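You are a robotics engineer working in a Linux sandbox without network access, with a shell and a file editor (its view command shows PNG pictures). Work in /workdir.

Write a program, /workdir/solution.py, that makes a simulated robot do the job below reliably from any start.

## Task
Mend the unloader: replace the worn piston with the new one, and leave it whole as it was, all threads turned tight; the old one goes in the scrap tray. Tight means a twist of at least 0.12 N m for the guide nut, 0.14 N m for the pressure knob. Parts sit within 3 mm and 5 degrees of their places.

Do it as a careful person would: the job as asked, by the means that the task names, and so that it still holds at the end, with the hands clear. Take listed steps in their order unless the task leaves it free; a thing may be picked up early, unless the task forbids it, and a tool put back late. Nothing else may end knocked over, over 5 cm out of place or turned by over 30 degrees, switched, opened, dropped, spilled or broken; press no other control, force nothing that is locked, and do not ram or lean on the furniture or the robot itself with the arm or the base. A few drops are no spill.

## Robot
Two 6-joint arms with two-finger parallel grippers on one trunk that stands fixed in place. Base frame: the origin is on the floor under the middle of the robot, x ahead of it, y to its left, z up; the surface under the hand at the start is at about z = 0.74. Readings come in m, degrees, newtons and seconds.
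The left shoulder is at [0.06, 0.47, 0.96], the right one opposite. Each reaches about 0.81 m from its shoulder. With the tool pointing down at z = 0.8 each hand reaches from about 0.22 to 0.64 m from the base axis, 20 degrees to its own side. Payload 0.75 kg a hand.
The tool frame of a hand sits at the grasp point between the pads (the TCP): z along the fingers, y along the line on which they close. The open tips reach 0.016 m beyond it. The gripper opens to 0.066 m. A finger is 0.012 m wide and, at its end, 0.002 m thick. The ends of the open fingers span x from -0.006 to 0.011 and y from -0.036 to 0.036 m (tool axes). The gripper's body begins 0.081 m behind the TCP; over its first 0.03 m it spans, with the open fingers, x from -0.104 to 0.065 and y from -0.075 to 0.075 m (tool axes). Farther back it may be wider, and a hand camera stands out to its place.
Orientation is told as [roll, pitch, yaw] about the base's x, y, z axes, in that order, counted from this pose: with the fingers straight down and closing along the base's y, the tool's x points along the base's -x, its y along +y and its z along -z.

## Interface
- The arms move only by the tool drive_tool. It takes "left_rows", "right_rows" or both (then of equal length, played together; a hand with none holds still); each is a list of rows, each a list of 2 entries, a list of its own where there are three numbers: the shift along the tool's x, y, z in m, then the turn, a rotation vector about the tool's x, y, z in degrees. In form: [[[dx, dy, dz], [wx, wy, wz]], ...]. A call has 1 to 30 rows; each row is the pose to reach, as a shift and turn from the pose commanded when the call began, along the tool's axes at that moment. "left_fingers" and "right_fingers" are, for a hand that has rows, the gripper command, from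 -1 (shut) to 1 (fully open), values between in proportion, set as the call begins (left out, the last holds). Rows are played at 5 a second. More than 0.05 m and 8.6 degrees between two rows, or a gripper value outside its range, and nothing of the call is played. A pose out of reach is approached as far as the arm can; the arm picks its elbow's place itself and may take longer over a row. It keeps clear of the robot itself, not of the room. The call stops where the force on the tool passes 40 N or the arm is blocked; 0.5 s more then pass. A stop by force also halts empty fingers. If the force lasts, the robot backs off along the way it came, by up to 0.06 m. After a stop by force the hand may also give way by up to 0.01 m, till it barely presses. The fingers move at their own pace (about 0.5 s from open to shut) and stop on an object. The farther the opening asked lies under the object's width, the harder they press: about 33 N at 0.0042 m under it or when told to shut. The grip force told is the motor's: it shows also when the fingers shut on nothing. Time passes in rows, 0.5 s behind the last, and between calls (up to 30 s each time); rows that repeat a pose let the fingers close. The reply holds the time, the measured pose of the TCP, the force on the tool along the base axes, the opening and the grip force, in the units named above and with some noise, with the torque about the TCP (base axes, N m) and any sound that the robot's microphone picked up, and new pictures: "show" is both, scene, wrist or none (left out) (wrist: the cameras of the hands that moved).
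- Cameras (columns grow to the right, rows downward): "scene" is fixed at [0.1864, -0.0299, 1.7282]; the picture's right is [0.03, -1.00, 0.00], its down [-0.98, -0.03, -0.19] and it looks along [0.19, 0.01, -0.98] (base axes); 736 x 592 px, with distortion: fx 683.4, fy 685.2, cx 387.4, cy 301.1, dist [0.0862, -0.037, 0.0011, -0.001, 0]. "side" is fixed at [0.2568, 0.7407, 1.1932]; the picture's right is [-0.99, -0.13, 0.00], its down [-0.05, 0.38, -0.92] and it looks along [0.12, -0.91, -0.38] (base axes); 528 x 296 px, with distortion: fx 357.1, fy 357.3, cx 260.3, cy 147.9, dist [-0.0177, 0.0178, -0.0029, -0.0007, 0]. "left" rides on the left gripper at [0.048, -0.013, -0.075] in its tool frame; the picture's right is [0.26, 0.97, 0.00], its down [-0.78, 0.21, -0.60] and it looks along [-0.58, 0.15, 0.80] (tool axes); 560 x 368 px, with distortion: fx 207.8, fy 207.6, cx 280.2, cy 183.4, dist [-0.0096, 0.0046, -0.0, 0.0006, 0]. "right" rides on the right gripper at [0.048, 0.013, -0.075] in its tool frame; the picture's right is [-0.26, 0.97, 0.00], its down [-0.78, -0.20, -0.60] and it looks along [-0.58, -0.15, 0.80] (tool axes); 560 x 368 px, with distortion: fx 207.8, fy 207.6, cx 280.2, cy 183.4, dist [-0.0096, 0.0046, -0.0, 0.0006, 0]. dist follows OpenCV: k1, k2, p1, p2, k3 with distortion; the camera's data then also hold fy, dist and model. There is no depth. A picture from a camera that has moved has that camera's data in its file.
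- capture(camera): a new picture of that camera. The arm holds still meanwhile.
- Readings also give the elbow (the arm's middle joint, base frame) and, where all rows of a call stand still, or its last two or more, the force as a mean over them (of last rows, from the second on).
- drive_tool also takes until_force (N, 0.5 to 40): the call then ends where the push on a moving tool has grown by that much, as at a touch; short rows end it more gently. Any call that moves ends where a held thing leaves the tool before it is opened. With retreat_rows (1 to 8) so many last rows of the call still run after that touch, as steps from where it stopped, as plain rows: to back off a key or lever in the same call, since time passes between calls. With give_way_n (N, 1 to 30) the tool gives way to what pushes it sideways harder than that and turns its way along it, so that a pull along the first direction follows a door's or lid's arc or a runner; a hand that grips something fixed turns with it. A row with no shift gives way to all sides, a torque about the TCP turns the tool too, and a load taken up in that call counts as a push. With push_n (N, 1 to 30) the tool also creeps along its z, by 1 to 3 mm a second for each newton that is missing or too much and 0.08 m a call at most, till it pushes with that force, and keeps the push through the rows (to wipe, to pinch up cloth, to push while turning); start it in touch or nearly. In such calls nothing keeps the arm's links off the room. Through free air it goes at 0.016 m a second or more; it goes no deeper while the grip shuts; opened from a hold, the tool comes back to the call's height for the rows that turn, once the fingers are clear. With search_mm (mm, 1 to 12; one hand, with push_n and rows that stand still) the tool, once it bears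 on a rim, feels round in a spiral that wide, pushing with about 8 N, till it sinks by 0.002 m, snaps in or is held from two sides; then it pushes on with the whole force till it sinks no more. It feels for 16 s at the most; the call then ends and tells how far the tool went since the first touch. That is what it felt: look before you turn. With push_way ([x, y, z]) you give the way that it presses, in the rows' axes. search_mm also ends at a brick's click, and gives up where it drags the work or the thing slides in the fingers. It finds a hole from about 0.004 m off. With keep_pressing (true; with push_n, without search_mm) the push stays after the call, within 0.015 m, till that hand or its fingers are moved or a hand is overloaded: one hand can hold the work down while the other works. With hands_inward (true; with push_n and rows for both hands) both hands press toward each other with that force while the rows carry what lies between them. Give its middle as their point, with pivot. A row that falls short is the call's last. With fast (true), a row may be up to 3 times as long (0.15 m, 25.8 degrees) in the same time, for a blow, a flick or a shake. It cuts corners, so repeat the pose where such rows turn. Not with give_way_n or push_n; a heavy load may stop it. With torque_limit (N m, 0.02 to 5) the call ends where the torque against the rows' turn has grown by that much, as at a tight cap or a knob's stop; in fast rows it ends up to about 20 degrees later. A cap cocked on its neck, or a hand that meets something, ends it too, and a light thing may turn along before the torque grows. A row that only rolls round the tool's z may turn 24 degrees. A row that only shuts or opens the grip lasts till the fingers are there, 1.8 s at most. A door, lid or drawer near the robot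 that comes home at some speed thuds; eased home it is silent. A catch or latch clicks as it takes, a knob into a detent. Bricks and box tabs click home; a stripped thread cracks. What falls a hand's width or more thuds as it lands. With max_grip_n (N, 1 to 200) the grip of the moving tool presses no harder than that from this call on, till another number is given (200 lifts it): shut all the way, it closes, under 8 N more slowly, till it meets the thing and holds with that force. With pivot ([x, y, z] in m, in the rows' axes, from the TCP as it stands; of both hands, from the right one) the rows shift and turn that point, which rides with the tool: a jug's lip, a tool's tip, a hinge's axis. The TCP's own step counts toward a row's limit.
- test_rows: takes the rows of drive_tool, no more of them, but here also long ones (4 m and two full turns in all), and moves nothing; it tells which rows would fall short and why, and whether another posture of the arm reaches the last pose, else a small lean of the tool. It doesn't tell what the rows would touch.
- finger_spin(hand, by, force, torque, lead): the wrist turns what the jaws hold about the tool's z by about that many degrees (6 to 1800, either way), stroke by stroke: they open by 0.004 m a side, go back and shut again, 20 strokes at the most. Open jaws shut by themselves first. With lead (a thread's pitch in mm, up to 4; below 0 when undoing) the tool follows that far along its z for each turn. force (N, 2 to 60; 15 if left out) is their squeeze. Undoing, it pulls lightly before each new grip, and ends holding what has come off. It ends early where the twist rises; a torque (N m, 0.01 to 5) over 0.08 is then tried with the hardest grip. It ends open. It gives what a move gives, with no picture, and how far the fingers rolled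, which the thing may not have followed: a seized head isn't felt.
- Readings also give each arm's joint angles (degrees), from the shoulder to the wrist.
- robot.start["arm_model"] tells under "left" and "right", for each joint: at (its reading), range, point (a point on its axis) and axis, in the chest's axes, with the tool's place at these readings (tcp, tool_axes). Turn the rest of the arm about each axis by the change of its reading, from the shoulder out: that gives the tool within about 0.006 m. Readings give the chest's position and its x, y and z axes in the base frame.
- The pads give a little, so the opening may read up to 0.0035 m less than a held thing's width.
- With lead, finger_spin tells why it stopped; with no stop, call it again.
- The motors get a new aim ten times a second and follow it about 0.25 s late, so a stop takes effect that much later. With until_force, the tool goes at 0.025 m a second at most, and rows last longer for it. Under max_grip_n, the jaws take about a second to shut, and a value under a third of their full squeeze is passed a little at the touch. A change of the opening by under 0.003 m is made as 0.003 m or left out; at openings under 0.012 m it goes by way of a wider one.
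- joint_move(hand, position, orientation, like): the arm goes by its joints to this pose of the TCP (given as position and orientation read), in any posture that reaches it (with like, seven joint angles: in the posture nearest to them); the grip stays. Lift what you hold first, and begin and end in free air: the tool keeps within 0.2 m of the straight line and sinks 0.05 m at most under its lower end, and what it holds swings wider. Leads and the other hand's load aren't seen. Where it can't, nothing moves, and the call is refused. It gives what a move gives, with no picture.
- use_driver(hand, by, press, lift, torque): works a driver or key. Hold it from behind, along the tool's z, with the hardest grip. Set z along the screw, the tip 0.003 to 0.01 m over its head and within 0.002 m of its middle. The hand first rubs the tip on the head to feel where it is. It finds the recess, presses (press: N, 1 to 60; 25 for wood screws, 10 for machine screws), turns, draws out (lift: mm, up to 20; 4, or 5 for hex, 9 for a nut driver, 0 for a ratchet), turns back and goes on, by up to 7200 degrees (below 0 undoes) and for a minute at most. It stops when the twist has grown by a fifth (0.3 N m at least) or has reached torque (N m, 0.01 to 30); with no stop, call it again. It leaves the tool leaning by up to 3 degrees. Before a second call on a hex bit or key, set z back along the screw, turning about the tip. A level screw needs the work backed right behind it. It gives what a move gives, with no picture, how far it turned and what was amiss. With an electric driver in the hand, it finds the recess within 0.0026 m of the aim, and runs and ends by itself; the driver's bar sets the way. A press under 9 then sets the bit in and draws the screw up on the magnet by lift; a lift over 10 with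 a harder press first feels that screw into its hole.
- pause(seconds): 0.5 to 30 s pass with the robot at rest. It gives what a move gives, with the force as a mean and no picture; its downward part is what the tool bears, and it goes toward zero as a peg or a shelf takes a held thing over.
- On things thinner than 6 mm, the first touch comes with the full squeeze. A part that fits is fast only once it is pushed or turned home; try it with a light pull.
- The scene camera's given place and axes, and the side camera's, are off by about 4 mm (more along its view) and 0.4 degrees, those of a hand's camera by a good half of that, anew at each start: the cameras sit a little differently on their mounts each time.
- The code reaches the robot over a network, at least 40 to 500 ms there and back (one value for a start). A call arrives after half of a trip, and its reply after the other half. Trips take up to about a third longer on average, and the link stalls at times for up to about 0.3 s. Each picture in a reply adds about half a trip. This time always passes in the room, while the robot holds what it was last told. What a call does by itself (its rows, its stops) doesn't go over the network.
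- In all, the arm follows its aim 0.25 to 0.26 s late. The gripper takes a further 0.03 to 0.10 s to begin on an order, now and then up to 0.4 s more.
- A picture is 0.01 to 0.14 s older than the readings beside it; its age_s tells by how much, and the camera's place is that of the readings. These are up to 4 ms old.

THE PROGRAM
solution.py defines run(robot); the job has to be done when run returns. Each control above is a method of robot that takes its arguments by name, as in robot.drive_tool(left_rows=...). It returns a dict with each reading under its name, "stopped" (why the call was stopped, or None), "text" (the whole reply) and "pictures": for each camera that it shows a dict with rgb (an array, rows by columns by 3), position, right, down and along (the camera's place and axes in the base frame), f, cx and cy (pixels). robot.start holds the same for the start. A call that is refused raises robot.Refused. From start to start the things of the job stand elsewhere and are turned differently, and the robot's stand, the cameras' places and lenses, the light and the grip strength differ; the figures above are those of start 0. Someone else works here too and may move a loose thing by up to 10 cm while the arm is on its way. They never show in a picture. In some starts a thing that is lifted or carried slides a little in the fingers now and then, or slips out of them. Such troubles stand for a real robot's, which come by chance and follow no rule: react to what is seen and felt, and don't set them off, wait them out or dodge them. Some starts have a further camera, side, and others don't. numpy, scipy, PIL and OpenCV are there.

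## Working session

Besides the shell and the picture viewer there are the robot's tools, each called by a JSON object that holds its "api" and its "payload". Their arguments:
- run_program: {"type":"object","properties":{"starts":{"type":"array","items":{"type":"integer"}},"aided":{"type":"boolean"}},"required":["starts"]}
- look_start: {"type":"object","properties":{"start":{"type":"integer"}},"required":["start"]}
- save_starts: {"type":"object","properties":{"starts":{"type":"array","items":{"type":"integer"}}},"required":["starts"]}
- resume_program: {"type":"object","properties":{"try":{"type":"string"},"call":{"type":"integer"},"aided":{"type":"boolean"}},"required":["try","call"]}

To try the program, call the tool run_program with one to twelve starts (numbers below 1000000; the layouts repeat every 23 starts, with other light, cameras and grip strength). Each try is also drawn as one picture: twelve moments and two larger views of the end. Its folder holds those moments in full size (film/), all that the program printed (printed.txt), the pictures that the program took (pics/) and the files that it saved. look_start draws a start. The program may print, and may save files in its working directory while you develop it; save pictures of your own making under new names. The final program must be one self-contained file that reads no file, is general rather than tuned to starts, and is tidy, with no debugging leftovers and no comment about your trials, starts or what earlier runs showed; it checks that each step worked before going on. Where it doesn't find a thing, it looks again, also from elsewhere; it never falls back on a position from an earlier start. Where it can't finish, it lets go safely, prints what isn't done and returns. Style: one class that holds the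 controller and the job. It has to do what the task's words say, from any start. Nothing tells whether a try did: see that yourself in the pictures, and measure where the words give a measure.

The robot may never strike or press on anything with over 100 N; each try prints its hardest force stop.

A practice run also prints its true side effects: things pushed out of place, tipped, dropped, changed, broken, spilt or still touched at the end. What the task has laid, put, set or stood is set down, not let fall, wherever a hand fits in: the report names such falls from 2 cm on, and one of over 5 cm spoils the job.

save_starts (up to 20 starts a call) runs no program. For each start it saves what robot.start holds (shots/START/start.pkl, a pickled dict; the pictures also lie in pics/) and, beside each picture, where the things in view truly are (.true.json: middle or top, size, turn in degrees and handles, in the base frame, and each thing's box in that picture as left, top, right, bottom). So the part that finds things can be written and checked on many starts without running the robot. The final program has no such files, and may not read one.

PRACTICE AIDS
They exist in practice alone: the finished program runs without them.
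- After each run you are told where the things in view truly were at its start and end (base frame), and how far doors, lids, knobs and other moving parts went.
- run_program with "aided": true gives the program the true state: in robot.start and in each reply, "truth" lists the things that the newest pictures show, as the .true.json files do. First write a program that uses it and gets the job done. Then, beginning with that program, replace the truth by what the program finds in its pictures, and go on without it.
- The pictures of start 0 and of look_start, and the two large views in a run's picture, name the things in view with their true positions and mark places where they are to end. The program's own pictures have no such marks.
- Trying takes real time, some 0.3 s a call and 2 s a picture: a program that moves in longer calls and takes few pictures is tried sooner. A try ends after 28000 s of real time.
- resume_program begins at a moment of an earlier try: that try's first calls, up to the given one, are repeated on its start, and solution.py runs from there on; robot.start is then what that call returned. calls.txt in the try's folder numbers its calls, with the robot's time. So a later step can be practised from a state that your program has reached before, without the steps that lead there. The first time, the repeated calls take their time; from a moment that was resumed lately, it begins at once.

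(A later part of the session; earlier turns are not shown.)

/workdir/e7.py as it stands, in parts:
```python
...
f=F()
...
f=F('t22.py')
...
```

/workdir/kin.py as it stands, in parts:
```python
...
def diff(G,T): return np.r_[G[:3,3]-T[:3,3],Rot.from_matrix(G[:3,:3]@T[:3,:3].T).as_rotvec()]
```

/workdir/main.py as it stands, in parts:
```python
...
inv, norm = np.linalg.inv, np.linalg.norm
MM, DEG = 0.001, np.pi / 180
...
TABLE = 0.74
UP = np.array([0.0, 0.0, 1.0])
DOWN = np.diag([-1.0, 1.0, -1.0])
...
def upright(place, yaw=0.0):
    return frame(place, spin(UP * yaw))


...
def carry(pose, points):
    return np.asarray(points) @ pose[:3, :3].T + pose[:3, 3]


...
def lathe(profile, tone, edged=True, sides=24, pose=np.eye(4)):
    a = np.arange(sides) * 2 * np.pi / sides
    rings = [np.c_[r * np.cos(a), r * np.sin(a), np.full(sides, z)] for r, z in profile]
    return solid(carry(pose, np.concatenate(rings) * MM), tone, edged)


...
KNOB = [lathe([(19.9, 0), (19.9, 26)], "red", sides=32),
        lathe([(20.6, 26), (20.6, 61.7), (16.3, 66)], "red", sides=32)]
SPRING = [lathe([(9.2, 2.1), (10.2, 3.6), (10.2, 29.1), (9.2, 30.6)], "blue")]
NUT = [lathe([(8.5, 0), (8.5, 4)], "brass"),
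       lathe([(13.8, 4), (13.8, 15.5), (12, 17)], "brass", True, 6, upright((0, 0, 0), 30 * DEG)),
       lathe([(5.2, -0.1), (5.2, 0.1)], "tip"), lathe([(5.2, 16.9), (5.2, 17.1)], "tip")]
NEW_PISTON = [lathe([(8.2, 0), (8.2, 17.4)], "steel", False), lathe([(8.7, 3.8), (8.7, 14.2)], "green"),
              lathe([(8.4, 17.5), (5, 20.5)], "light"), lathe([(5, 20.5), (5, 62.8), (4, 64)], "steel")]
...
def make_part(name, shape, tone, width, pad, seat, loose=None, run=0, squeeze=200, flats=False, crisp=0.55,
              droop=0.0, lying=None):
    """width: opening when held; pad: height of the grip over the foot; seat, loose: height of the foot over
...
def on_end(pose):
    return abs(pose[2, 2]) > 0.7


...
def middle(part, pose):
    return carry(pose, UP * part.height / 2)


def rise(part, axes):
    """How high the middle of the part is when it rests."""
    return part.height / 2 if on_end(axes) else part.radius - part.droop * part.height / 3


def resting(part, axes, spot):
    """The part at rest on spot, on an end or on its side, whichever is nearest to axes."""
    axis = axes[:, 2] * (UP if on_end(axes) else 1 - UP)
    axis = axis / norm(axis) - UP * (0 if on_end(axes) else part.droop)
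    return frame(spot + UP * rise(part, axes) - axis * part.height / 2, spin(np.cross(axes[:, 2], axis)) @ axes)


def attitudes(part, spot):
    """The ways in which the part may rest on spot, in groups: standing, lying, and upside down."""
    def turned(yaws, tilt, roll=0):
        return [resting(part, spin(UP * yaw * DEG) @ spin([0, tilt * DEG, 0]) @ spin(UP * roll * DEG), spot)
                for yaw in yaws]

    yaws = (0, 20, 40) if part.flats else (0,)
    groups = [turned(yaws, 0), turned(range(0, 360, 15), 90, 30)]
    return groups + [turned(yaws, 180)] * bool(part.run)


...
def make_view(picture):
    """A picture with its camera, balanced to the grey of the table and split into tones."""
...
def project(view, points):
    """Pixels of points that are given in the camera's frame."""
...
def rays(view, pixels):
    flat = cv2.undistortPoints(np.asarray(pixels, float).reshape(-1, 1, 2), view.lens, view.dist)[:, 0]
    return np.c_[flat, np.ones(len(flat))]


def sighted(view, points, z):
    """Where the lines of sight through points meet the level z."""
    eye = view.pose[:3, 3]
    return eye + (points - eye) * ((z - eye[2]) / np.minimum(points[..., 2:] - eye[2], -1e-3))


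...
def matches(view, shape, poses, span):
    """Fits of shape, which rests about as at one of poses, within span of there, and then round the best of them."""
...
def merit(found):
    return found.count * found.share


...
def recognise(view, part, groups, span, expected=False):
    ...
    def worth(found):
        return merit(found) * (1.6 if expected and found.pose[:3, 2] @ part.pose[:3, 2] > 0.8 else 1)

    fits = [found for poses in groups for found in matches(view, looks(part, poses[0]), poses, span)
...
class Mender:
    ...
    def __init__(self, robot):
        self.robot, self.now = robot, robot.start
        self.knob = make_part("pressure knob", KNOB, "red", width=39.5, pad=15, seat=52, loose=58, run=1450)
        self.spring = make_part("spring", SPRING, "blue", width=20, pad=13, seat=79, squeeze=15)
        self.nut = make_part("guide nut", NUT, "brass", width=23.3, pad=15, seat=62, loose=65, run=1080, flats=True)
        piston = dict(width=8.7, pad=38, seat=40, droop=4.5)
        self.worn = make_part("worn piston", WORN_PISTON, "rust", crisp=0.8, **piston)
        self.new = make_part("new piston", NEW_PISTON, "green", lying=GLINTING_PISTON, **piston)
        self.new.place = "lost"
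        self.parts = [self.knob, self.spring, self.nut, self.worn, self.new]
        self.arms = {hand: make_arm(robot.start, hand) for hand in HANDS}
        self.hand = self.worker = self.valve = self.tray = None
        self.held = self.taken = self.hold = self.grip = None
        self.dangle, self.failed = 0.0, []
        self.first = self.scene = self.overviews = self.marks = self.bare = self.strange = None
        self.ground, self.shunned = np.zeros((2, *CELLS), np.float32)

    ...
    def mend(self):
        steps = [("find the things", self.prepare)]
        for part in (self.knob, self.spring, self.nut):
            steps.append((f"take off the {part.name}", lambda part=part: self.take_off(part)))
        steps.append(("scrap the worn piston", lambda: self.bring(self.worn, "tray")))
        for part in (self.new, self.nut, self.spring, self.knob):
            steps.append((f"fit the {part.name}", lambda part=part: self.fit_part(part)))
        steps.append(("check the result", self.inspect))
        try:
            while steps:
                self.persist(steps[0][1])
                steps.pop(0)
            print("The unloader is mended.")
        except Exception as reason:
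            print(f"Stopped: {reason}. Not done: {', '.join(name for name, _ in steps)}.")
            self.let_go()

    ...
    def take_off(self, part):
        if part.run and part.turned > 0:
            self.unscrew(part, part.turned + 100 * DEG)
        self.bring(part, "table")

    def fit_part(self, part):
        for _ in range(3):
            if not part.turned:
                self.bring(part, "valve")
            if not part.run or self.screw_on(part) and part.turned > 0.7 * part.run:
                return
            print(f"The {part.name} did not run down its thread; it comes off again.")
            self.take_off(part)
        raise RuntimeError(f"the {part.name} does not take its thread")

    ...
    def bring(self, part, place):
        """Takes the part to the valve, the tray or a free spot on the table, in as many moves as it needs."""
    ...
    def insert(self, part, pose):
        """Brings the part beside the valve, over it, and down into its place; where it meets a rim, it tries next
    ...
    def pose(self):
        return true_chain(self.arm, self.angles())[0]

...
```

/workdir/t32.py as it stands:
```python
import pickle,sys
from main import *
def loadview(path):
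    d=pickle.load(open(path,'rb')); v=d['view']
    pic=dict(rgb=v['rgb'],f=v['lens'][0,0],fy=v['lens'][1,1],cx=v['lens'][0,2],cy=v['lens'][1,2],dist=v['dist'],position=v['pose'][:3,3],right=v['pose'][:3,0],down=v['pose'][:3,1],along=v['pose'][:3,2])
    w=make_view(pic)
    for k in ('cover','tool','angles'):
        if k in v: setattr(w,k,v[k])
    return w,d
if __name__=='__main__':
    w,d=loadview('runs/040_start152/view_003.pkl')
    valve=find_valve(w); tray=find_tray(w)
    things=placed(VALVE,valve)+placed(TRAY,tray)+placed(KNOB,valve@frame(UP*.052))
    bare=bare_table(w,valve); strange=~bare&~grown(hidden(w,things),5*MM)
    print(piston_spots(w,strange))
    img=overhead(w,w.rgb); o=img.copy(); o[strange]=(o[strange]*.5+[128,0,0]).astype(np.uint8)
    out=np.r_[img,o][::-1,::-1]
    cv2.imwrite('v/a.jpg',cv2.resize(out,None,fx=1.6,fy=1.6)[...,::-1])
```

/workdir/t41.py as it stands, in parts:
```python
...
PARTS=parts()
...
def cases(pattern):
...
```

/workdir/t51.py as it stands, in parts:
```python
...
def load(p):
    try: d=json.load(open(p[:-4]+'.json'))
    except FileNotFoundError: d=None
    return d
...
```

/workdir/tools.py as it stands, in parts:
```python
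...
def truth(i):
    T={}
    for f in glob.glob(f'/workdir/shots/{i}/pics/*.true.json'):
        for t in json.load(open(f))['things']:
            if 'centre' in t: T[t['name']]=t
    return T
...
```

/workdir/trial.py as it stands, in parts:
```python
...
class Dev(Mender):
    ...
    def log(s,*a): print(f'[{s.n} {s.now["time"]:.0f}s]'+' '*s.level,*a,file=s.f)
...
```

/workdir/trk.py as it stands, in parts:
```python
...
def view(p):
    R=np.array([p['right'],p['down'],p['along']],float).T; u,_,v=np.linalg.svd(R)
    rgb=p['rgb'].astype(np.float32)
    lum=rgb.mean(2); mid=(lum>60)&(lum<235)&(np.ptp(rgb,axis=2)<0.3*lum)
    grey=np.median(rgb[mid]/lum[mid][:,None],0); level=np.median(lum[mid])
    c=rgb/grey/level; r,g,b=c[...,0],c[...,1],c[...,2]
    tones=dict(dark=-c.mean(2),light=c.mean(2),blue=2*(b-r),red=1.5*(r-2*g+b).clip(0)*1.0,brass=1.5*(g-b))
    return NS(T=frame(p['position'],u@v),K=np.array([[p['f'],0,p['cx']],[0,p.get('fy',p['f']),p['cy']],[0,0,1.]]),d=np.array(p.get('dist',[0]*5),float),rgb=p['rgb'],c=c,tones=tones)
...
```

View /workdir/v/a.jpg

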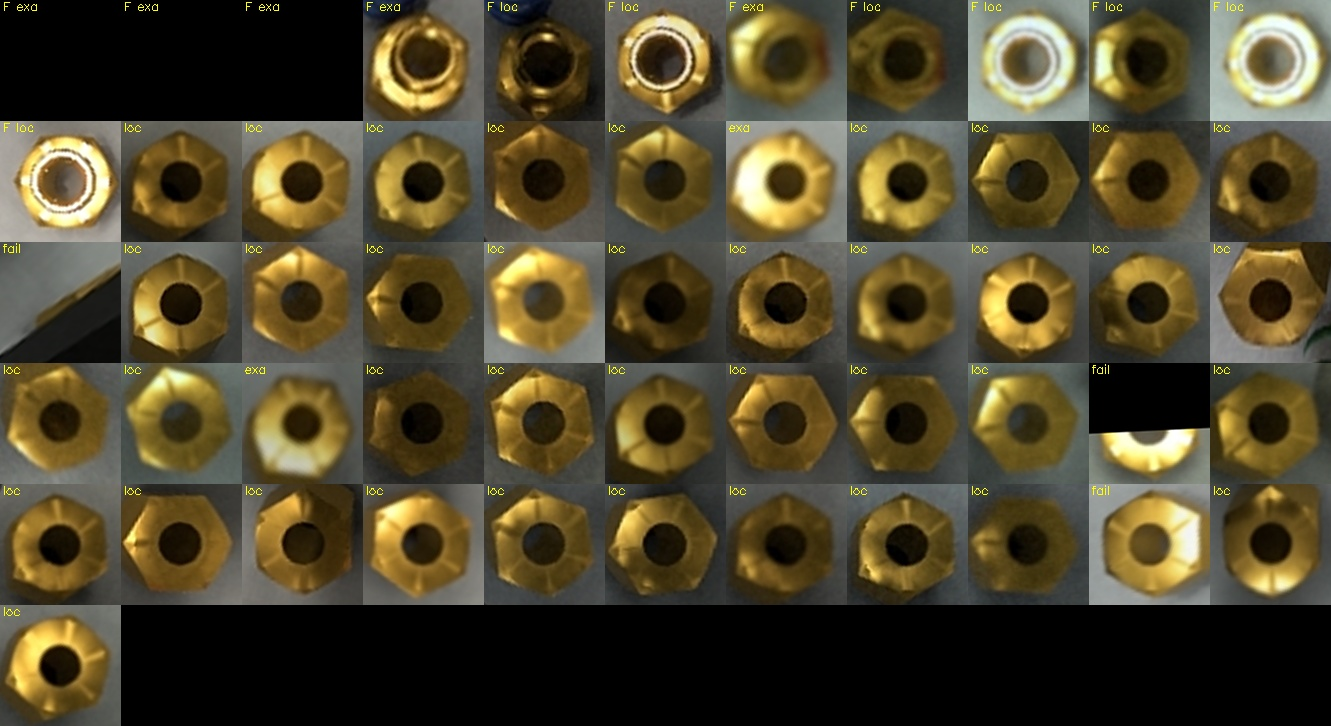

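```bash
cd /workdir && cat > t54.py <<'E'
from t41 import *
import json
NUTP=PARTS['guide nut']
def mk(v):
    pic=dict(rgb=v['rgb'],f=v['lens'][0,0],fy=v['lens'][1,1],cx=v['lens'][0,2],cy=v['lens'][1,2],dist=v['dist'],position=v['pose'][:3,3],right=v['pose'][:3,0],down=v['pose'][:3,1],along=v['pose'][:3,2])
    w=make_view(pic); w.cover=v['cover']; return w
def polar(view,pose,radii):
    a=np.arange(48)*np.pi/24
    P=middle(NUTP,pose)+UP*NUTP.height/2+np.array(radii)[:,None,None]*MM*np.c_[np.cos(a),np.sin(a),0*a]
    px=project(view,carry(inv(view.pose),P.reshape(-1,3)))
    return map_coordinates(view.tones['light'],px.T[::-1],order=1,mode='nearest').reshape(len(radii),-1)
def feats(view,pose):
    out=[]
    for lo,hi in ((6.5,10),(7,10),(7.5,10.5)):
        I=np.log(polar(view,pose,np.arange(lo,hi+.1,.5))+.05)
        out.append(np.ptp(I,axis=0).mean()); 
    I=np.log(polar(view,pose,np.arange(6.5,10.1,.5))+.05); out.append(np.median(np.ptp(I,axis=0)))
    I=polar(view,pose,np.arange(3,10.1,.25)); g=np.diff(np.log(I+.05),axis=0); out.append(np.median(3.125+.25*g[:18].argmax(0)))
    return out
def samples():
    S=[s for s in pickle.load(open('nuts.pkl','rb')) if s['kind']!='fail' and max(f[1] for f in s['fits'])>20]
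    for s in S: s['v']=mk(s['view'])
    for n in (147,150,212,456,561):
        d=json.load(open(f'runs/059_start2000/pics/{n}_right.json')); d['rgb']=cv2.imread(f'runs/059_start2000/pics/{n}_right.png')[...,::-1]
        v=make_view(d); y=cv2.GaussianBlur(v.tones['brass'],(0,0),8); y[:60]=0;y[220:]=0;y[:,:220]=0;y[:,360:]=0
        r,c=np.unravel_index(y.argmax(),y.shape); p=carry(v.pose,rays(v,[[c,r]]))[0]; spot=sighted(v,p,TABLE+.012); spot[2]=TABLE
        G=attitudes(NUTP,spot); fs=[max(matches(v,NUT,G[k],.015),key=merit) for k in (0,2)]
        S.append(dict(name='2000:%d'%n,kind='x',flip=True,v=v,fits=[(f.pose,f.count,f.share) for f in fs]))
    return S
if __name__=='__main__':
    np.set_printoptions(precision=2,suppress=True,linewidth=200)
    S=samples(); U=[]
    for s in S:
        m=[f[1]*f[2] for f in s['fits']]; F=np.r_[m[1]/m[0],feats(s['v'],s['fits'][0][0]),feats(s['v'],s['fits'][1][0])]
        if s['flip']: print(s['name'],s['kind'],F)
        else: U.append(F)
    for q in (0,50,90,97,100): print('upright',len(U),q,np.percentile(U,q,axis=0))
E
python t54.py 2>&1 | head -40
```

```text
049_176:133 exa [0.99 0.88 0.79 0.76 0.78 5.62 0.77 0.73 0.74 0.62 5.88]
049_176:136 loc [1.72 1.13 0.91 0.74 1.14 5.62 1.15 0.83 0.71 1.19 5.38]
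049_176:153 loc [0.99 0.96 0.73 0.54 0.94 6.38 0.84 0.75 0.74 0.72 6.12]
051_172:147 exa [1.55 0.32 0.27 0.28 0.22 5.12 0.32 0.27 0.28 0.2  5.38]
051_172:150 loc [1.25 0.3  0.28 0.26 0.28 5.12 0.31 0.23 0.21 0.33 4.88]
051_172:167 loc [0.93 0.28 0.2  0.2  0.28 5.88 0.2  0.2  0.23 0.19 5.62]
051_172:171 loc [1.3  0.42 0.38 0.37 0.29 5.12 0.46 0.37 0.37 0.38 5.12]
051_172:193 loc [1.07 0.28 0.19 0.19 0.27 5.62 0.2  0.19 0.23 0.18 5.62]
051_190:233 loc [1.12 0.66 0.53 0.38 0.73 6.38 0.5  0.47 0.51 0.51 6.12]
2000:147 x [0.95 0.63 0.59 0.58 0.62 5.25 0.54 0.49 0.51 0.51 5.25]
2000:150 x [1.24 0.64 0.55 0.52 0.58 5.62 0.59 0.52 0.5  0.49 5.25]
2000:212 x [1.1  0.49 0.46 0.47 0.44 5.62 0.41 0.35 0.4  0.42 5.38]
2000:456 x [1.22 0.45 0.42 0.42 0.42 5.62 0.46 0.34 0.37 0.43 5.38]
2000:561 x [1.44 0.44 0.42 0.43 0.41 5.38 0.4  0.33 0.37 0.34 5.12]
upright 82 0 [0.29 0.1  0.09 0.09 0.07 4.12 0.13 0.11 0.12 0.1  3.88]
upright 82 50 [0.51 0.2  0.18 0.18 0.16 4.88 0.29 0.18 0.19 0.16 4.88]
upright 82 90 [0.63 0.27 0.23 0.23 0.25 5.12 0.41 0.26 0.25 0.28 5.12]
upright 82 97 [0.74 0.31 0.26 0.25 0.29 5.25 0.54 0.39 0.37 0.37 5.12]
upright 82 100 [0.82 0.39 0.33 0.31 0.4  5.38 0.69 0.58 0.45 0.45 5.25]
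```

```bash
cd /workdir && cat > t55.py <<'E'
from t54 import *
from multiprocessing import Pool
S=samples()
def model(r,ring):
    m=NUT[:2]+[lathe([(r,-0.1),(r,0.1)],"tip"),NUT[3]]
    if ring: m[0]=lathe([(8.5,0),(8.5,4)],ring)
    return m
V=[(5.2,None),(5.7,None),(6.2,None),(6.7,None),(5.7,'steel'),(6.2,'steel')]
def one(i):
    s=S[i]; spot=middle(NUTP,s['fits'][0][0])-UP*NUTP.height/2; G=attitudes(NUTP,spot); out=[]
    for r,ring in V:
        m=model(r,ring); a,b=(merit(max(matches(s['v'],m,G[k],.015),key=merit)) for k in (0,2)); out.append(b/a)
    return out
if __name__=='__main__':
    np.set_printoptions(precision=2,suppress=True,linewidth=200)
    with Pool(2) as P: Rr=np.array(P.map(one,range(len(S))))
    f=np.array([s['flip'] for s in S]); print(V)
    for s,r in zip(S,Rr):
        if s['flip']: print('%-12s'%s['name'],r)
    for q in (50,90,97,100): print('upright %4d'%q,np.percentile(Rr[~f],q,axis=0))
E
time python t55.py 2>&1 | head -40
```

```text
[(5.2, None), (5.7, None), (6.2, None), (6.7, None), (5.7, 'steel'), (6.2, 'steel')]
049_176:133  [1.06 1.5  1.38 1.46 2.72 2.55]
049_176:136  [1.83 1.39 1.47 1.85 1.75 1.93]
049_176:153  [1.03 1.4  2.29 1.88 2.12 2.94]
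051_172:147  [1.55 1.78 1.73 1.19 1.99 1.52]
051_172:150  [1.25 1.03 1.15 1.3  0.99 1.1 ]
051_172:167  [0.93 1.74 1.83 1.1  2.3  2.43]
051_172:171  [1.3  1.23 1.27 1.35 1.51 1.61]
051_172:193  [1.07 1.91 1.97 1.16 2.65 2.71]
051_190:233  [0.91 1.52 2.29 1.79 2.98 3.35]
2000:147     [0.95 1.06 1.1  0.72 1.58 1.55]
2000:150     [1.24 1.05 1.23 1.49 1.57 1.9 ]
2000:212     [1.1  1.14 1.12 1.19 1.51 1.53]
2000:456     [1.22 0.98 1.06 1.19 1.52 1.5 ]
2000:561     [1.44 1.12 1.17 1.22 1.67 1.75]
upright   50 [0.51 0.51 0.56 0.54 0.42 0.46]
upright   90 [0.63 0.66 0.71 0.65 0.56 0.58]
upright   97 [0.75 0.78 0.73 0.72 0.66 0.68]
upright  100 [0.82 0.81 0.89 0.82 0.77 0.7 ]
real	2m19.664s
user	4m25.900s
sys	0m0.950s
```

```bash
cd /workdir && cat > t56.py <<'E'
from t41 import *
from multiprocessing import Pool
NEW=[lathe([(8.5,0),(8.5,4)],'steel'),NUT[1],lathe([(6.2,-0.1),(6.2,0.1)],"tip"),NUT[3]]
C=[c for c in cases('runs/0[45]*') if c.truth and c.kind!='fail' and (c.part.name=='guide nut' and 60<c.truth['tilt']<120 or c.part.name=='pressure knob' and c.truth['tilt']<10)]
C=[c for c in C if c.part.name=='guide nut']+[c for c in C if c.part.name!='guide nut'][::2]
def one(i):
    c=C[i]; z=c.truth['foot_top_z'][0]; spot=np.r_[c.truth['centre'][:2],z if z>TABLE+.003 else TABLE]; G=attitudes(c.part,spot); out=[]
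    if c.part.name=='pressure knob':
        a,b=(merit(max(matches(c.view,KNOB,G[k],.012),key=merit)) for k in (0,2)); return b/max(a,1)
    for m in (NUT,NEW):
        best=max(matches(c.view,m,G[1],.012),key=merit)
        opp=max(matches(c.view,m,[p for p in G[1] if p[:3,2]@best.pose[:3,2]<-.5],.012),key=merit)
        e=[merit(max(matches(c.view,m,G[k],.012),key=merit)) for k in (0,2)]
        out.append('dir %4.0f m%3.0f s%.2f opp %.2f end %.2f'%(np.degrees(np.arctan2(best.pose[1,2],best.pose[0,2])),merit(best),best.share,merit(opp)/max(1,merit(best)),max(e)/max(1,merit(best))))
    return out
if __name__=='__main__':
    with Pool(2) as P: Rr=P.map(one,range(len(C)))
    for c,r in zip(C,Rr):
        if c.part.name=='guide nut': print('%-8s %3d %s'%(c.run,c.n,c.kind),' | '.join(r))
    k=[r for c,r in zip(C,Rr) if c.part.name!='guide nut']; print('knob',len(k),np.percentile(k,[0,50,90,100]).round(2))
E
time python t56.py 2>&1 | head -50
```

```text
049_162  206 exa dir  148 m 55 s0.91 opp 0.70 end 0.31 | dir  148 m 56 s0.92 opp 0.68 end 0.32
049_162  209 loc dir  147 m 65 s0.85 opp 0.36 end 0.28 | dir  147 m 82 s0.90 opp 0.28 end 0.22
049_162  214 loc dir  148 m 75 s0.89 opp 0.49 end 0.37 | dir  146 m 71 s0.75 opp 0.51 end 0.37
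049_162  231 loc dir -100 m 43 s0.80 opp 0.44 end 0.36 | dir -100 m 46 s0.77 opp 0.79 end 0.43
049_162  235 loc dir -100 m 72 s0.87 opp 0.63 end 0.27 | dir -101 m 62 s0.76 opp 0.65 end 0.32
049_162  240 loc dir  -44 m 37 s0.55 opp 0.97 end 0.70 | dir  140 m 32 s0.44 opp 1.15 end 0.71
049_162  244 loc dir -101 m 72 s0.86 opp 0.45 end 0.32 | dir -100 m 73 s0.84 opp 0.51 end 0.32
049_162  258 exa dir -131 m 40 s0.90 opp 0.54 end 0.23 | dir -128 m 66 s0.97 opp 0.67 end 0.14
049_162  261 loc dir -130 m 73 s0.88 opp 0.56 end 0.22 | dir -130 m 77 s0.85 opp 0.61 end 0.21
049_162  279 loc dir   27 m108 s0.88 opp 0.80 end 0.22 | dir   27 m108 s0.88 opp 0.46 end 0.23
049_162  283 loc dir   27 m114 s0.91 opp 0.68 end 0.24 | dir   27 m114 s0.91 opp 0.45 end 0.24
049_163  342 exa dir   30 m 45 s0.92 opp 0.30 end 0.18 | dir   29 m 62 s0.93 opp 0.67 end 0.16
049_163  345 loc dir   30 m 98 s0.99 opp 0.55 end 0.26 | dir   29 m 59 s0.72 opp 0.96 end 0.43
049_163  362 loc dir   74 m 48 s0.86 opp 0.45 end 0.29 | dir   74 m 65 s0.92 opp 0.58 end 0.21
049_172  253 exa dir   75 m 49 s0.89 opp 0.59 end 0.41 | dir -107 m 29 s0.67 opp 1.38 end 0.59
049_172  258 loc dir   75 m 56 s0.91 opp 0.31 end 0.16 | dir   75 m 64 s0.96 opp 0.37 end 0.19
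049_172  260 loc dir   76 m 58 s0.79 opp 0.35 end 0.16 | dir   76 m 65 s0.79 opp 0.39 end 0.19
049_172  273 loc dir   75 m 51 s0.80 opp 0.63 end 0.33 | dir   74 m 80 s0.84 opp 0.50 end 0.21
049_172  297 loc dir -126 m 35 s0.53 opp 1.92 end 0.61 | dir   64 m 25 s0.38 opp 3.24 end 0.92
049_172  302 loc dir  -73 m 46 s0.80 opp 0.40 end 0.21 | dir  -73 m 33 s0.60 opp 0.92 end 0.27
049_172  307 loc dir -125 m 34 s0.52 opp 0.96 end 0.74 | dir   54 m 31 s0.43 opp 2.37 end 0.58
049_172  311 loc dir  -75 m 51 s0.76 opp 0.61 end 0.40 | dir  -75 m 60 s0.77 opp 0.49 end 0.34
049_172  315 loc dir   47 m 24 s0.44 opp 2.79 end 0.84 | dir   51 m 32 s0.44 opp 2.14 end 0.56
049_176  170 loc dir  -62 m 61 s0.79 opp 0.72 end 0.47 | dir  116 m 34 s0.49 opp 1.82 end 0.86
049_176  189 loc dir  118 m 35 s0.75 opp 0.71 end 0.39 | dir  119 m 51 s0.83 opp 0.87 end 0.32
050_185  125 exa dir  100 m 33 s0.77 opp 0.73 end 0.37 | dir  103 m 41 s0.77 opp 0.74 end 0.30
050_185  128 loc dir  101 m 73 s0.93 opp 0.48 end 0.24 | dir  100 m 68 s0.81 opp 0.45 end 0.31
050_185  147 loc dir   28 m106 s0.91 opp 0.74 end 0.27 | dir   28 m106 s0.91 opp 0.46 end 0.27
051_163  225 exa dir   97 m 52 s0.92 opp 0.40 end 0.27 | dir   97 m 55 s0.91 opp 0.41 end 0.27
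051_163  228 loc dir   95 m 69 s0.89 opp 0.52 end 0.25 | dir   94 m 56 s0.73 opp 0.73 end 0.31
051_163  249 loc dir   55 m103 s0.89 opp 0.79 end 0.27 | dir   55 m103 s0.89 opp 0.47 end 0.20
051_163  254 loc dir   56 m 65 s0.86 opp 0.54 end 0.23 | dir   56 m 47 s0.67 opp 0.90 end 0.37
051_172  215 loc dir   -1 m 71 s0.93 opp 0.38 end 0.26 | dir    0 m 53 s0.72 opp 0.75 end 0.36
051_172  234 loc dir  -21 m 46 s0.86 opp 0.36 end 0.33 | dir  -21 m 50 s0.81 opp 0.66 end 0.28
051_189  196 exa dir -165 m 58 s0.94 opp 0.54 end 0.28 | dir -165 m 62 s0.97 opp 0.79 end 0.28
051_189  199 loc dir -166 m 64 s0.84 opp 0.51 end 0.25 | dir -166 m 69 s0.82 opp 0.50 end 0.23
051_189  219 loc dir  -82 m 36 s0.73 opp 0.66 end 0.47 | dir  -82 m 43 s0.73 opp 1.07 end 0.40
051_190  254 loc dir  130 m 74 s0.93 opp 0.48 end 0.22 | dir  129 m 72 s0.83 opp 0.74 end 0.31
051_193  125 exa dir   39 m 50 s0.93 opp 0.44 end 0.17 | dir   39 m 71 s0.94 opp 0.44 end 0.13
051_193  128 loc dir   39 m 36 s0.75 opp 0.57 end 0.49 | dir   39 m 41 s0.74 opp 0.67 end 0.43
knob 32 [0.35 0.44 0.48 0.53]
real	1m21.674s
user	2m13.526s
sys	0m1.983s
```

```bash
cd /workdir && python - <<'E'
s=open('main.py').read()
def rep(a,b):
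    global s
    assert s.count(a)==1,a
    s=s.replace(a,b)
rep('''NUT = [lathe([(8.5, 0), (8.5, 4)], "brass"),
       lathe([(13.8, 4), (13.8, 15.5), (12, 17)], "brass", True, 6, upright((0, 0, 0), 30 * DEG)),
       lathe([(5.2, -0.1), (5.2, 0.1)], "tip"), lathe([(5.2, 16.9), (5.2, 17.1)], "tip")]
''','''LYING_NUT = [lathe([(13.8, 4), (13.8, 15.5), (12, 17)], "brass", True, 6, upright((0, 0, 0), 30 * DEG)),
             lathe([(5.2, 16.9), (5.2, 17.1)], "tip"), lathe([(5.2, -0.1), (5.2, 0.1)], "tip"),
             lathe([(8.5, 0), (8.5, 4)], "brass")]
# Seen on end, the nut's underside differs from its top by the rim of its collar and by a wider mouth.
NUT = LYING_NUT[:2] + [lathe([(6.2, -0.1), (6.2, 0.1)], "tip"), lathe([(8.5, 0), (8.5, 4)], "steel")]
''')
rep('''        self.nut = make_part("guide nut", NUT, "brass", width=23.3, pad=15, seat=62, loose=65, run=1080, flats=True)
''','''        self.nut = make_part("guide nut", NUT, "brass", width=23.3, pad=15, seat=62, loose=65, run=1080, flats=True,
                             lying=LYING_NUT)
''')
rep('''in groups: standing, lying, and upside down."""''','''in groups: standing, lying one way or the other, upside down."""''')
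rep('''    groups = [turned(yaws, 0), turned(range(0, 360, 15), 90, 30)]
''','''    groups = [turned(yaws, 0), turned(range(0, 180, 15), 90, 30), turned(range(180, 360, 15), 90, 30)]
''')
rep('''        return merit(found) * (1.6 if expected and found.pose[:3, 2] @ part.pose[:3, 2] > 0.8 else 1)
''','''        alike = found.pose[:3, 2] @ part.pose[:3, 2] * expected
        return merit(found) * (1.6 if alike > 0.8 else 1.25 if alike < -0.8 and on_end(found.pose) else 1)
''')
rep('''    def fit_part(self, part):
        for _ in range(3):
''','''    def fit_part(self, part):
        """A part that does not take its thread is looked at again, on the suspicion that it is upside down."""
        for _ in range(4):
''')
rep('''            self.take_off(part)
        raise RuntimeError(f"the {part.name} does not take its thread")
''','''            self.take_off(part)
            part.pose = resting(part, part.pose[:3, :3] @ DOWN, part.pose[:3, 3])
        raise RuntimeError(f"the {part.name} does not take its thread")
''')
open('main.py','w').write(s)
E
awk 'length>120' main.py | wc -l; cp main.py main_v10.py
cat > flip_test.py <<'E'
import sys
sys.path.insert(0,'/workdir')
import main, trial
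from trial import *
true_recognise=main.recognise
def over(part,pose): return resting(part,pose[:3,:3]@DOWN,middle(part,pose)-UP*rise(part,pose))
def mirrored(view,part,groups,span,expected=False):
    pose=true_recognise(view,part,groups,span,expected)
    if pose is not None and pose[:3,2]@part.pose[:3,2]<-.5: pose=over(part,pose)
    return pose
class Flip(Dev):
    def fit_part(s,part):
        if part.run and not hasattr(part,'done'):
            part.done=True; s.log('## FLIP',part.name)
            main.recognise=mirrored; part.pose=over(part,part.pose); s.bring(part,'table')
            s.blind=part is s.nut and s.rng.random()<.5; s.log('## FLIPPED blind',s.blind)
            if not s.blind: main.recognise=true_recognise
        return super().fit_part(part)
    def screw_on(s,part):
        main.recognise=true_recognise; return super().screw_on(part)
def run(robot):
    main.recognise=true_recognise
    s=Flip(robot); s.mend()
E
cp flip_test.py solution.py
```

```text
0
```

{"api": "run_program", "payload": {"starts": [210,211,212,213,214,215,216,217], "aided": true}}

```text
start 210: the program ran to its end; ended at 2091 s after 1202 calls; force stops 0; side effects: none; picture: runs/060_start210/film.png
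truly, at the start (base frame, m): new piston middle [0.276, -0.168, 0.772], turned 15.0 degrees; pressure knob middle [0.44, -0.02, 0.825], turned -90.0 degrees; scrap tray top [0.375, 0.133, 0.744], turned -98.0 degrees; piston collar middle [0.38, -0.185, 0.747], turned -90.0 degrees; scrap tray middle [0.375, 0.133, 0.753], turned -98.0 degrees; brush strip middle [0.41, -0.362, 0.758], turned 0.0 degrees; brush strip middle [0.41, -0.412, 0.758], turned 0.0 degrees; leaflet middle [0.638, -0.08, 0.873], turned -93.0 degrees; brush strip middle [0.41, -0.462, 0.758], turned 0.0 degrees; brush strip middle [0.41, -0.512, 0.758], turned 0.0 degrees
truly, at the end (base frame, m): new piston middle [0.44, -0.02, 0.812], turned 15.0 degrees; valve spring middle [0.441, -0.019, 0.835], turned -86.0 degrees; guide nut middle [0.44, -0.02, 0.811], turned 3.0 degrees; pressure knob middle [0.317, -0.019, 0.773], turned -165.0 degrees; worn piston middle [0.359, 0.104, 0.776], turned -77.0 degrees; scrap tray top [0.375, 0.133, 0.744], turned -98.0 degrees; brush strip middle [0.41, -0.412, 0.758], turned 0.0 degrees; brush strip middle [0.41, -0.462, 0.758], turned 0.0 degrees; brush strip middle [0.41, -0.362, 0.758], turned 0.0 degrees; brush strip middle [0.41, -0.512, 0.758], turned 0.0 degrees; piston collar middle [0.38, -0.185, 0.747], turned -90.0 degrees; scrap tray middle [0.375, 0.133, 0.753], turned -98.0 degrees
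Trouble: the guide nut slipped out of the fingers.
Trouble: the pressure knob slipped out of the fingers.
The pressure knob has to be taken anew.
The pressure knob has to be taken anew.
The pressure knob has to be taken anew.
The pressure knob has to be taken anew.
The pressure knob has to be taken anew.
The pressure knob has to be taken anew.
Stopped: there is no way to bring the pressure knob to the valve. Not done: fit the pressure knob, check the result.

start 211: the program ran to its end; ended at 589 s after 370 calls; force stops 0; side effects: none; picture: runs/060_start211/film.png
truly, at the start (base frame, m): new piston middle [0.452, -0.162, 0.772], turned 19.0 degrees; pressure knob middle [0.44, -0.02, 0.825], turned -90.0 degrees; scrap tray top [0.362, 0.184, 0.744], turned -53.0 degrees; piston collar middle [0.38, -0.185, 0.747], turned -90.0 degrees; scrap tray middle [0.362, 0.184, 0.753], turned -53.0 degrees; brush strip middle [0.41, -0.362, 0.758], turned 0.0 degrees; brush strip middle [0.41, -0.412, 0.758], turned 0.0 degrees; leaflet middle [0.648, -0.061, 0.873], turned -101.0 degrees; brush strip middle [0.41, -0.462, 0.758], turned 0.0 degrees; brush strip middle [0.41, -0.512, 0.758], turned 0.0 degrees
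truly, at the end (base frame, m): new piston middle [0.44, -0.02, 0.812], turned 38.0 degrees; valve spring middle [0.329, -0.099, 0.756], turned -85.0 degrees; guide nut middle [0.427, -0.267, 0.748], turned 80.0 degrees; pressure knob middle [0.315, -0.018, 0.773], turned 114.0 degrees; worn piston middle [0.356, 0.149, 0.776], turned -80.0 degrees; scrap tray top [0.362, 0.184, 0.744], turned -53.0 degrees; brush strip middle [0.41, -0.412, 0.758], turned 0.0 degrees; brush strip middle [0.41, -0.462, 0.758], turned 0.0 degrees; brush strip middle [0.41, -0.362, 0.758], turned 0.0 degrees; brush strip middle [0.41, -0.512, 0.758], turned 0.0 degrees; scrap tray middle [0.362, 0.184, 0.753], turned -53.0 degrees; piston collar middle [0.38, -0.185, 0.747], turned -90.0 degrees
/workdir/trial.py:109: RuntimeWarning: invalid value encountered in arccos
  extra='est %s yaw %.0f tilt %.1f true %s'%(s.rel(pose[:3,3]),np.degrees(heading(pose)),np.degrees(np.arccos(min(1,pose[2,2]))),s.true(part.name))
Stopped: there is no way to bring the guide nut to the table. Not done: fit the guide nut, fit the spring, fit the pressure knob, check the result.

start 212: the program ran to its end; ended at 1085 s after 590 calls; force stops 0; side effects: none; picture: runs/060_start212/film.png
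truly, at the start (base frame, m): new piston middle [0.303, -0.115, 0.772], turned 38.0 degrees; pressure knob middle [0.44, 0.03, 0.825], turned -90.0 degrees; scrap tray top [0.402, 0.219, 0.744], turned -119.0 degrees; piston collar middle [0.38, -0.135, 0.747], turned -90.0 degrees; brush strip middle [0.41, -0.312, 0.758], turned 0.0 degrees; brush strip middle [0.41, -0.362, 0.758], turned 0.0 degrees; leaflet middle [0.649, -0.045, 0.873], turned -85.0 degrees; scrap tray middle [0.402, 0.219, 0.753], turned -119.0 degrees; brush strip middle [0.41, -0.412, 0.758], turned 0.0 degrees; brush strip middle [0.41, -0.462, 0.758], turned 0.0 degrees
truly, at the end (base frame, m): new piston middle [0.44, 0.03, 0.812], turned 52.0 degrees; valve spring middle [0.439, 0.029, 0.835], turned -92.0 degrees; guide nut middle [0.44, 0.03, 0.811], turned 174.0 degrees; pressure knob middle [0.44, 0.03, 0.825], turned -45.0 degrees; worn piston middle [0.402, 0.22, 0.776], turned -77.0 degrees; scrap tray top [0.402, 0.219, 0.744], turned -119.0 degrees; brush strip middle [0.41, -0.412, 0.758], turned 0.0 degrees; brush strip middle [0.41, -0.462, 0.758], turned 0.0 degrees; brush strip middle [0.41, -0.362, 0.758], turned 0.0 degrees; brush strip middle [0.41, -0.312, 0.758], turned 0.0 degrees; scrap tray middle [0.402, 0.219, 0.753], turned -119.0 degrees; piston collar middle [0.38, -0.135, 0.747], turned -90.0 degrees
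The unloader is mended.

start 213: the program ran to its end; ended at 879 s after 475 calls; force stops 0; side effects: none; picture: runs/060_start213/film.png
truly, at the start (base frame, m): new piston middle [0.315, 0.009, 0.772], turned 152.0 degrees; pressure knob middle [0.44, -0.02, 0.825], turned -90.0 degrees; scrap tray top [0.421, 0.135, 0.744], turned -66.0 degrees; scrap tray middle [0.421, 0.135, 0.753], turned -66.0 degrees; piston collar middle [0.38, -0.185, 0.747], turned -90.0 degrees; brush strip middle [0.41, -0.362, 0.758], turned 0.0 degrees; brush strip middle [0.41, -0.412, 0.758], turned 0.0 degrees; leaflet middle [0.692, -0.025, 0.873], turned -102.0 degrees; brush strip middle [0.41, -0.462, 0.758], turned 0.0 degrees
truly, at the end (base frame, m): new piston middle [0.44, -0.02, 0.812], turned 139.0 degrees; pressure knob middle [0.44, -0.02, 0.825], turned -113.0 degrees; worn piston middle [0.391, 0.092, 0.776], turned -83.0 degrees; scrap tray top [0.421, 0.135, 0.744], turned -66.0 degrees; brush strip middle [0.41, -0.412, 0.758], turned 0.0 degrees; brush strip middle [0.41, -0.462, 0.758], turned 0.0 degrees; brush strip middle [0.41, -0.362, 0.758], turned 0.0 degrees; brush strip middle [0.41, -0.512, 0.758], turned 0.0 degrees; piston collar middle [0.38, -0.185, 0.747], turned -90.0 degrees; scrap tray middle [0.421, 0.135, 0.753], turned -66.0 degrees
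Trouble: the guide nut slipped out of the fingers.
The unloader is mended.

start 214: the program ran to its end; ended at 1527 s after 553 calls; force stops 0; side effects: none; picture: runs/060_start214/film.png
truly, at the start (base frame, m): new piston middle [0.39, 0.147, 0.772], turned -38.0 degrees; pressure knob middle [0.49, 0.08, 0.825], turned -90.0 degrees; scrap tray top [0.419, 0.246, 0.744], turned -89.0 degrees; piston collar middle [0.43, -0.085, 0.747], turned -90.0 degrees; scrap tray middle [0.419, 0.246, 0.753], turned -89.0 degrees; brush strip middle [0.46, -0.262, 0.758], turned 0.0 degrees; brush strip middle [0.46, -0.312, 0.758], turned 0.0 degrees; brush strip middle [0.46, -0.362, 0.758], turned 0.0 degrees; leaflet middle [0.7, 0.069, 0.873], turned -75.0 degrees; brush strip middle [0.46, -0.412, 0.758], turned 0.0 degrees
truly, at the end (base frame, m): new piston middle [0.49, 0.08, 0.812], turned -36.0 degrees; valve spring middle [0.372, -0.009, 0.756], turned -104.0 degrees; guide nut middle [0.291, 0.085, 0.752], turned 70.0 degrees; pressure knob middle [0.364, 0.071, 0.773], turned 96.0 degrees; worn piston middle [0.418, 0.248, 0.776], turned -81.0 degrees; scrap tray top [0.419, 0.247, 0.744], turned -89.0 degrees; brush strip middle [0.46, -0.412, 0.758], turned 0.0 degrees; brush strip middle [0.46, -0.362, 0.758], turned 0.0 degrees; brush strip middle [0.46, -0.312, 0.758], turned 0.0 degrees; brush strip middle [0.46, -0.262, 0.758], turned 0.0 degrees; scrap tray middle [0.419, 0.247, 0.753], turned -89.0 degrees
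Trouble: the guide nut slipped out of the fingers.
Trouble: the guide nut slipped out of the fingers.
Stopped: there is no way to bring the guide nut to the valve. Not done: fit the guide nut, fit the spring, fit the pressure knob, check the result.

start 215: the program ran to its end; ended at 1229 s after 676 calls; force stops 0; side effects: none; picture: runs/060_start215/film.png
truly, at the start (base frame, m): new piston middle [0.497, 0.044, 0.772], turned -107.0 degrees; pressure knob middle [0.44, -0.07, 0.825], turned -90.0 degrees; scrap tray top [0.371, 0.113, 0.744], turned -126.0 degrees; scrap tray middle [0.371, 0.113, 0.753], turned -126.0 degrees; piston collar middle [0.38, -0.235, 0.747], turned -90.0 degrees; brush strip middle [0.41, -0.412, 0.758], turned 0.0 degrees; brush strip middle [0.41, -0.462, 0.758], turned 0.0 degrees; brush strip middle [0.41, -0.512, 0.758], turned 0.0 degrees; leaflet middle [0.695, -0.068, 0.873], turned -99.0 degrees
truly, at the end (base frame, m): new piston middle [0.44, -0.07, 0.812], turned -79.0 degrees; pressure knob middle [0.44, -0.07, 0.825], turned 98.0 degrees; worn piston middle [0.368, 0.109, 0.776], turned -75.0 degrees; scrap tray top [0.371, 0.113, 0.744], turned -126.0 degrees; brush strip middle [0.41, -0.412, 0.758], turned 0.0 degrees; brush strip middle [0.41, -0.462, 0.758], turned 0.0 degrees; brush strip middle [0.41, -0.512, 0.758], turned 0.0 degrees; brush strip middle [0.41, -0.562, 0.758], turned 0.0 degrees; piston collar middle [0.38, -0.235, 0.747], turned -90.0 degrees; scrap tray middle [0.371, 0.113, 0.753], turned -126.0 degrees
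/workdir/trial.py:109: RuntimeWarning: invalid value encountered in arccos
  extra='est %s yaw %.0f tilt %.1f true %s'%(s.rel(pose[:3,3]),np.degrees(heading(pose)),np.degrees(np.arccos(min(1,pose[2,2]))),s.true(part.name))
The guide nut did not run down its thread; it comes off again.
The unloader is mended.

start 216: the program ran to its end; ended at 1141 s after 513 calls; force stops 0; side effects: none; picture: runs/060_start216/film.png
truly, at the start (base frame, m): new piston middle [0.298, -0.027, 0.772], turned 83.0 degrees; pressure knob middle [0.44, -0.07, 0.825], turned -90.0 degrees; scrap tray top [0.365, 0.103, 0.744], turned -87.0 degrees; scrap tray middle [0.365, 0.103, 0.753], turned -87.0 degrees; piston collar middle [0.38, -0.235, 0.747], turned -90.0 degrees; leaflet middle [0.635, -0.19, 0.873], turned -84.0 degrees; brush strip middle [0.41, -0.412, 0.758], turned 0.0 degrees; brush strip middle [0.41, -0.462, 0.758], turned 0.0 degrees; brush strip middle [0.41, -0.512, 0.758], turned 0.0 degrees
truly, at the end (base frame, m): new piston middle [0.44, -0.07, 0.812], turned 68.0 degrees; pressure knob middle [0.44, -0.07, 0.825], turned -174.0 degrees; worn piston middle [0.341, 0.065, 0.776], turned -74.0 degrees; scrap tray top [0.365, 0.103, 0.744], turned -87.0 degrees; brush strip middle [0.41, -0.412, 0.758], turned 0.0 degrees; brush strip middle [0.41, -0.462, 0.758], turned 0.0 degrees; brush strip middle [0.41, -0.512, 0.758], turned 0.0 degrees; brush strip middle [0.41, -0.562, 0.758], turned 0.0 degrees; piston collar middle [0.38, -0.235, 0.747], turned -90.0 degrees; scrap tray middle [0.365, 0.103, 0.753], turned -87.0 degrees
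Trouble: the spring is not where it was.
The unloader is mended.

start 217: the program ran to its end; ended at 1171 s after 599 calls; force stops 0; side effects: none; picture: runs/060_start217/film.png
truly, at the start (base frame, m): new piston middle [0.493, -0.006, 0.772], turned -130.0 degrees; pressure knob middle [0.49, 0.13, 0.825], turned -90.0 degrees; scrap tray top [0.359, 0.293, 0.744], turned -93.0 degrees; piston collar middle [0.43, -0.035, 0.747], turned -90.0 degrees; brush strip middle [0.46, -0.212, 0.758], turned 0.0 degrees; brush strip middle [0.46, -0.262, 0.758], turned 0.0 degrees; brush strip middle [0.46, -0.312, 0.758], turned 0.0 degrees; scrap tray middle [0.359, 0.293, 0.753], turned -93.0 degrees; brush strip middle [0.46, -0.362, 0.758], turned 0.0 degrees
truly, at the end (base frame, m): new piston middle [0.49, 0.13, 0.812], turned -118.0 degrees; pressure knob middle [0.49, 0.13, 0.825], turned 120.0 degrees; worn piston middle [0.359, 0.297, 0.776], turned -83.0 degrees; scrap tray top [0.359, 0.293, 0.744], turned -93.0 degrees; scrap tray middle [0.359, 0.293, 0.753], turned -93.0 degrees; brush strip middle [0.46, -0.362, 0.758], turned 0.0 degrees; brush strip middle [0.46, -0.312, 0.758], turned 0.0 degrees; brush strip middle [0.46, -0.262, 0.758], turned 0.0 degrees; brush strip middle [0.46, -0.212, 0.758], turned 0.0 degrees
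/workdir/trial.py:109: RuntimeWarning: invalid value encountered in arccos
  extra='est %s yaw %.0f tilt %.1f true %s'%(s.rel(pose[:3,3]),np.degrees(heading(pose)),np.degrees(np.arccos(min(1,pose[2,2]))),s.true(part.name))
The unloader is mended.
```

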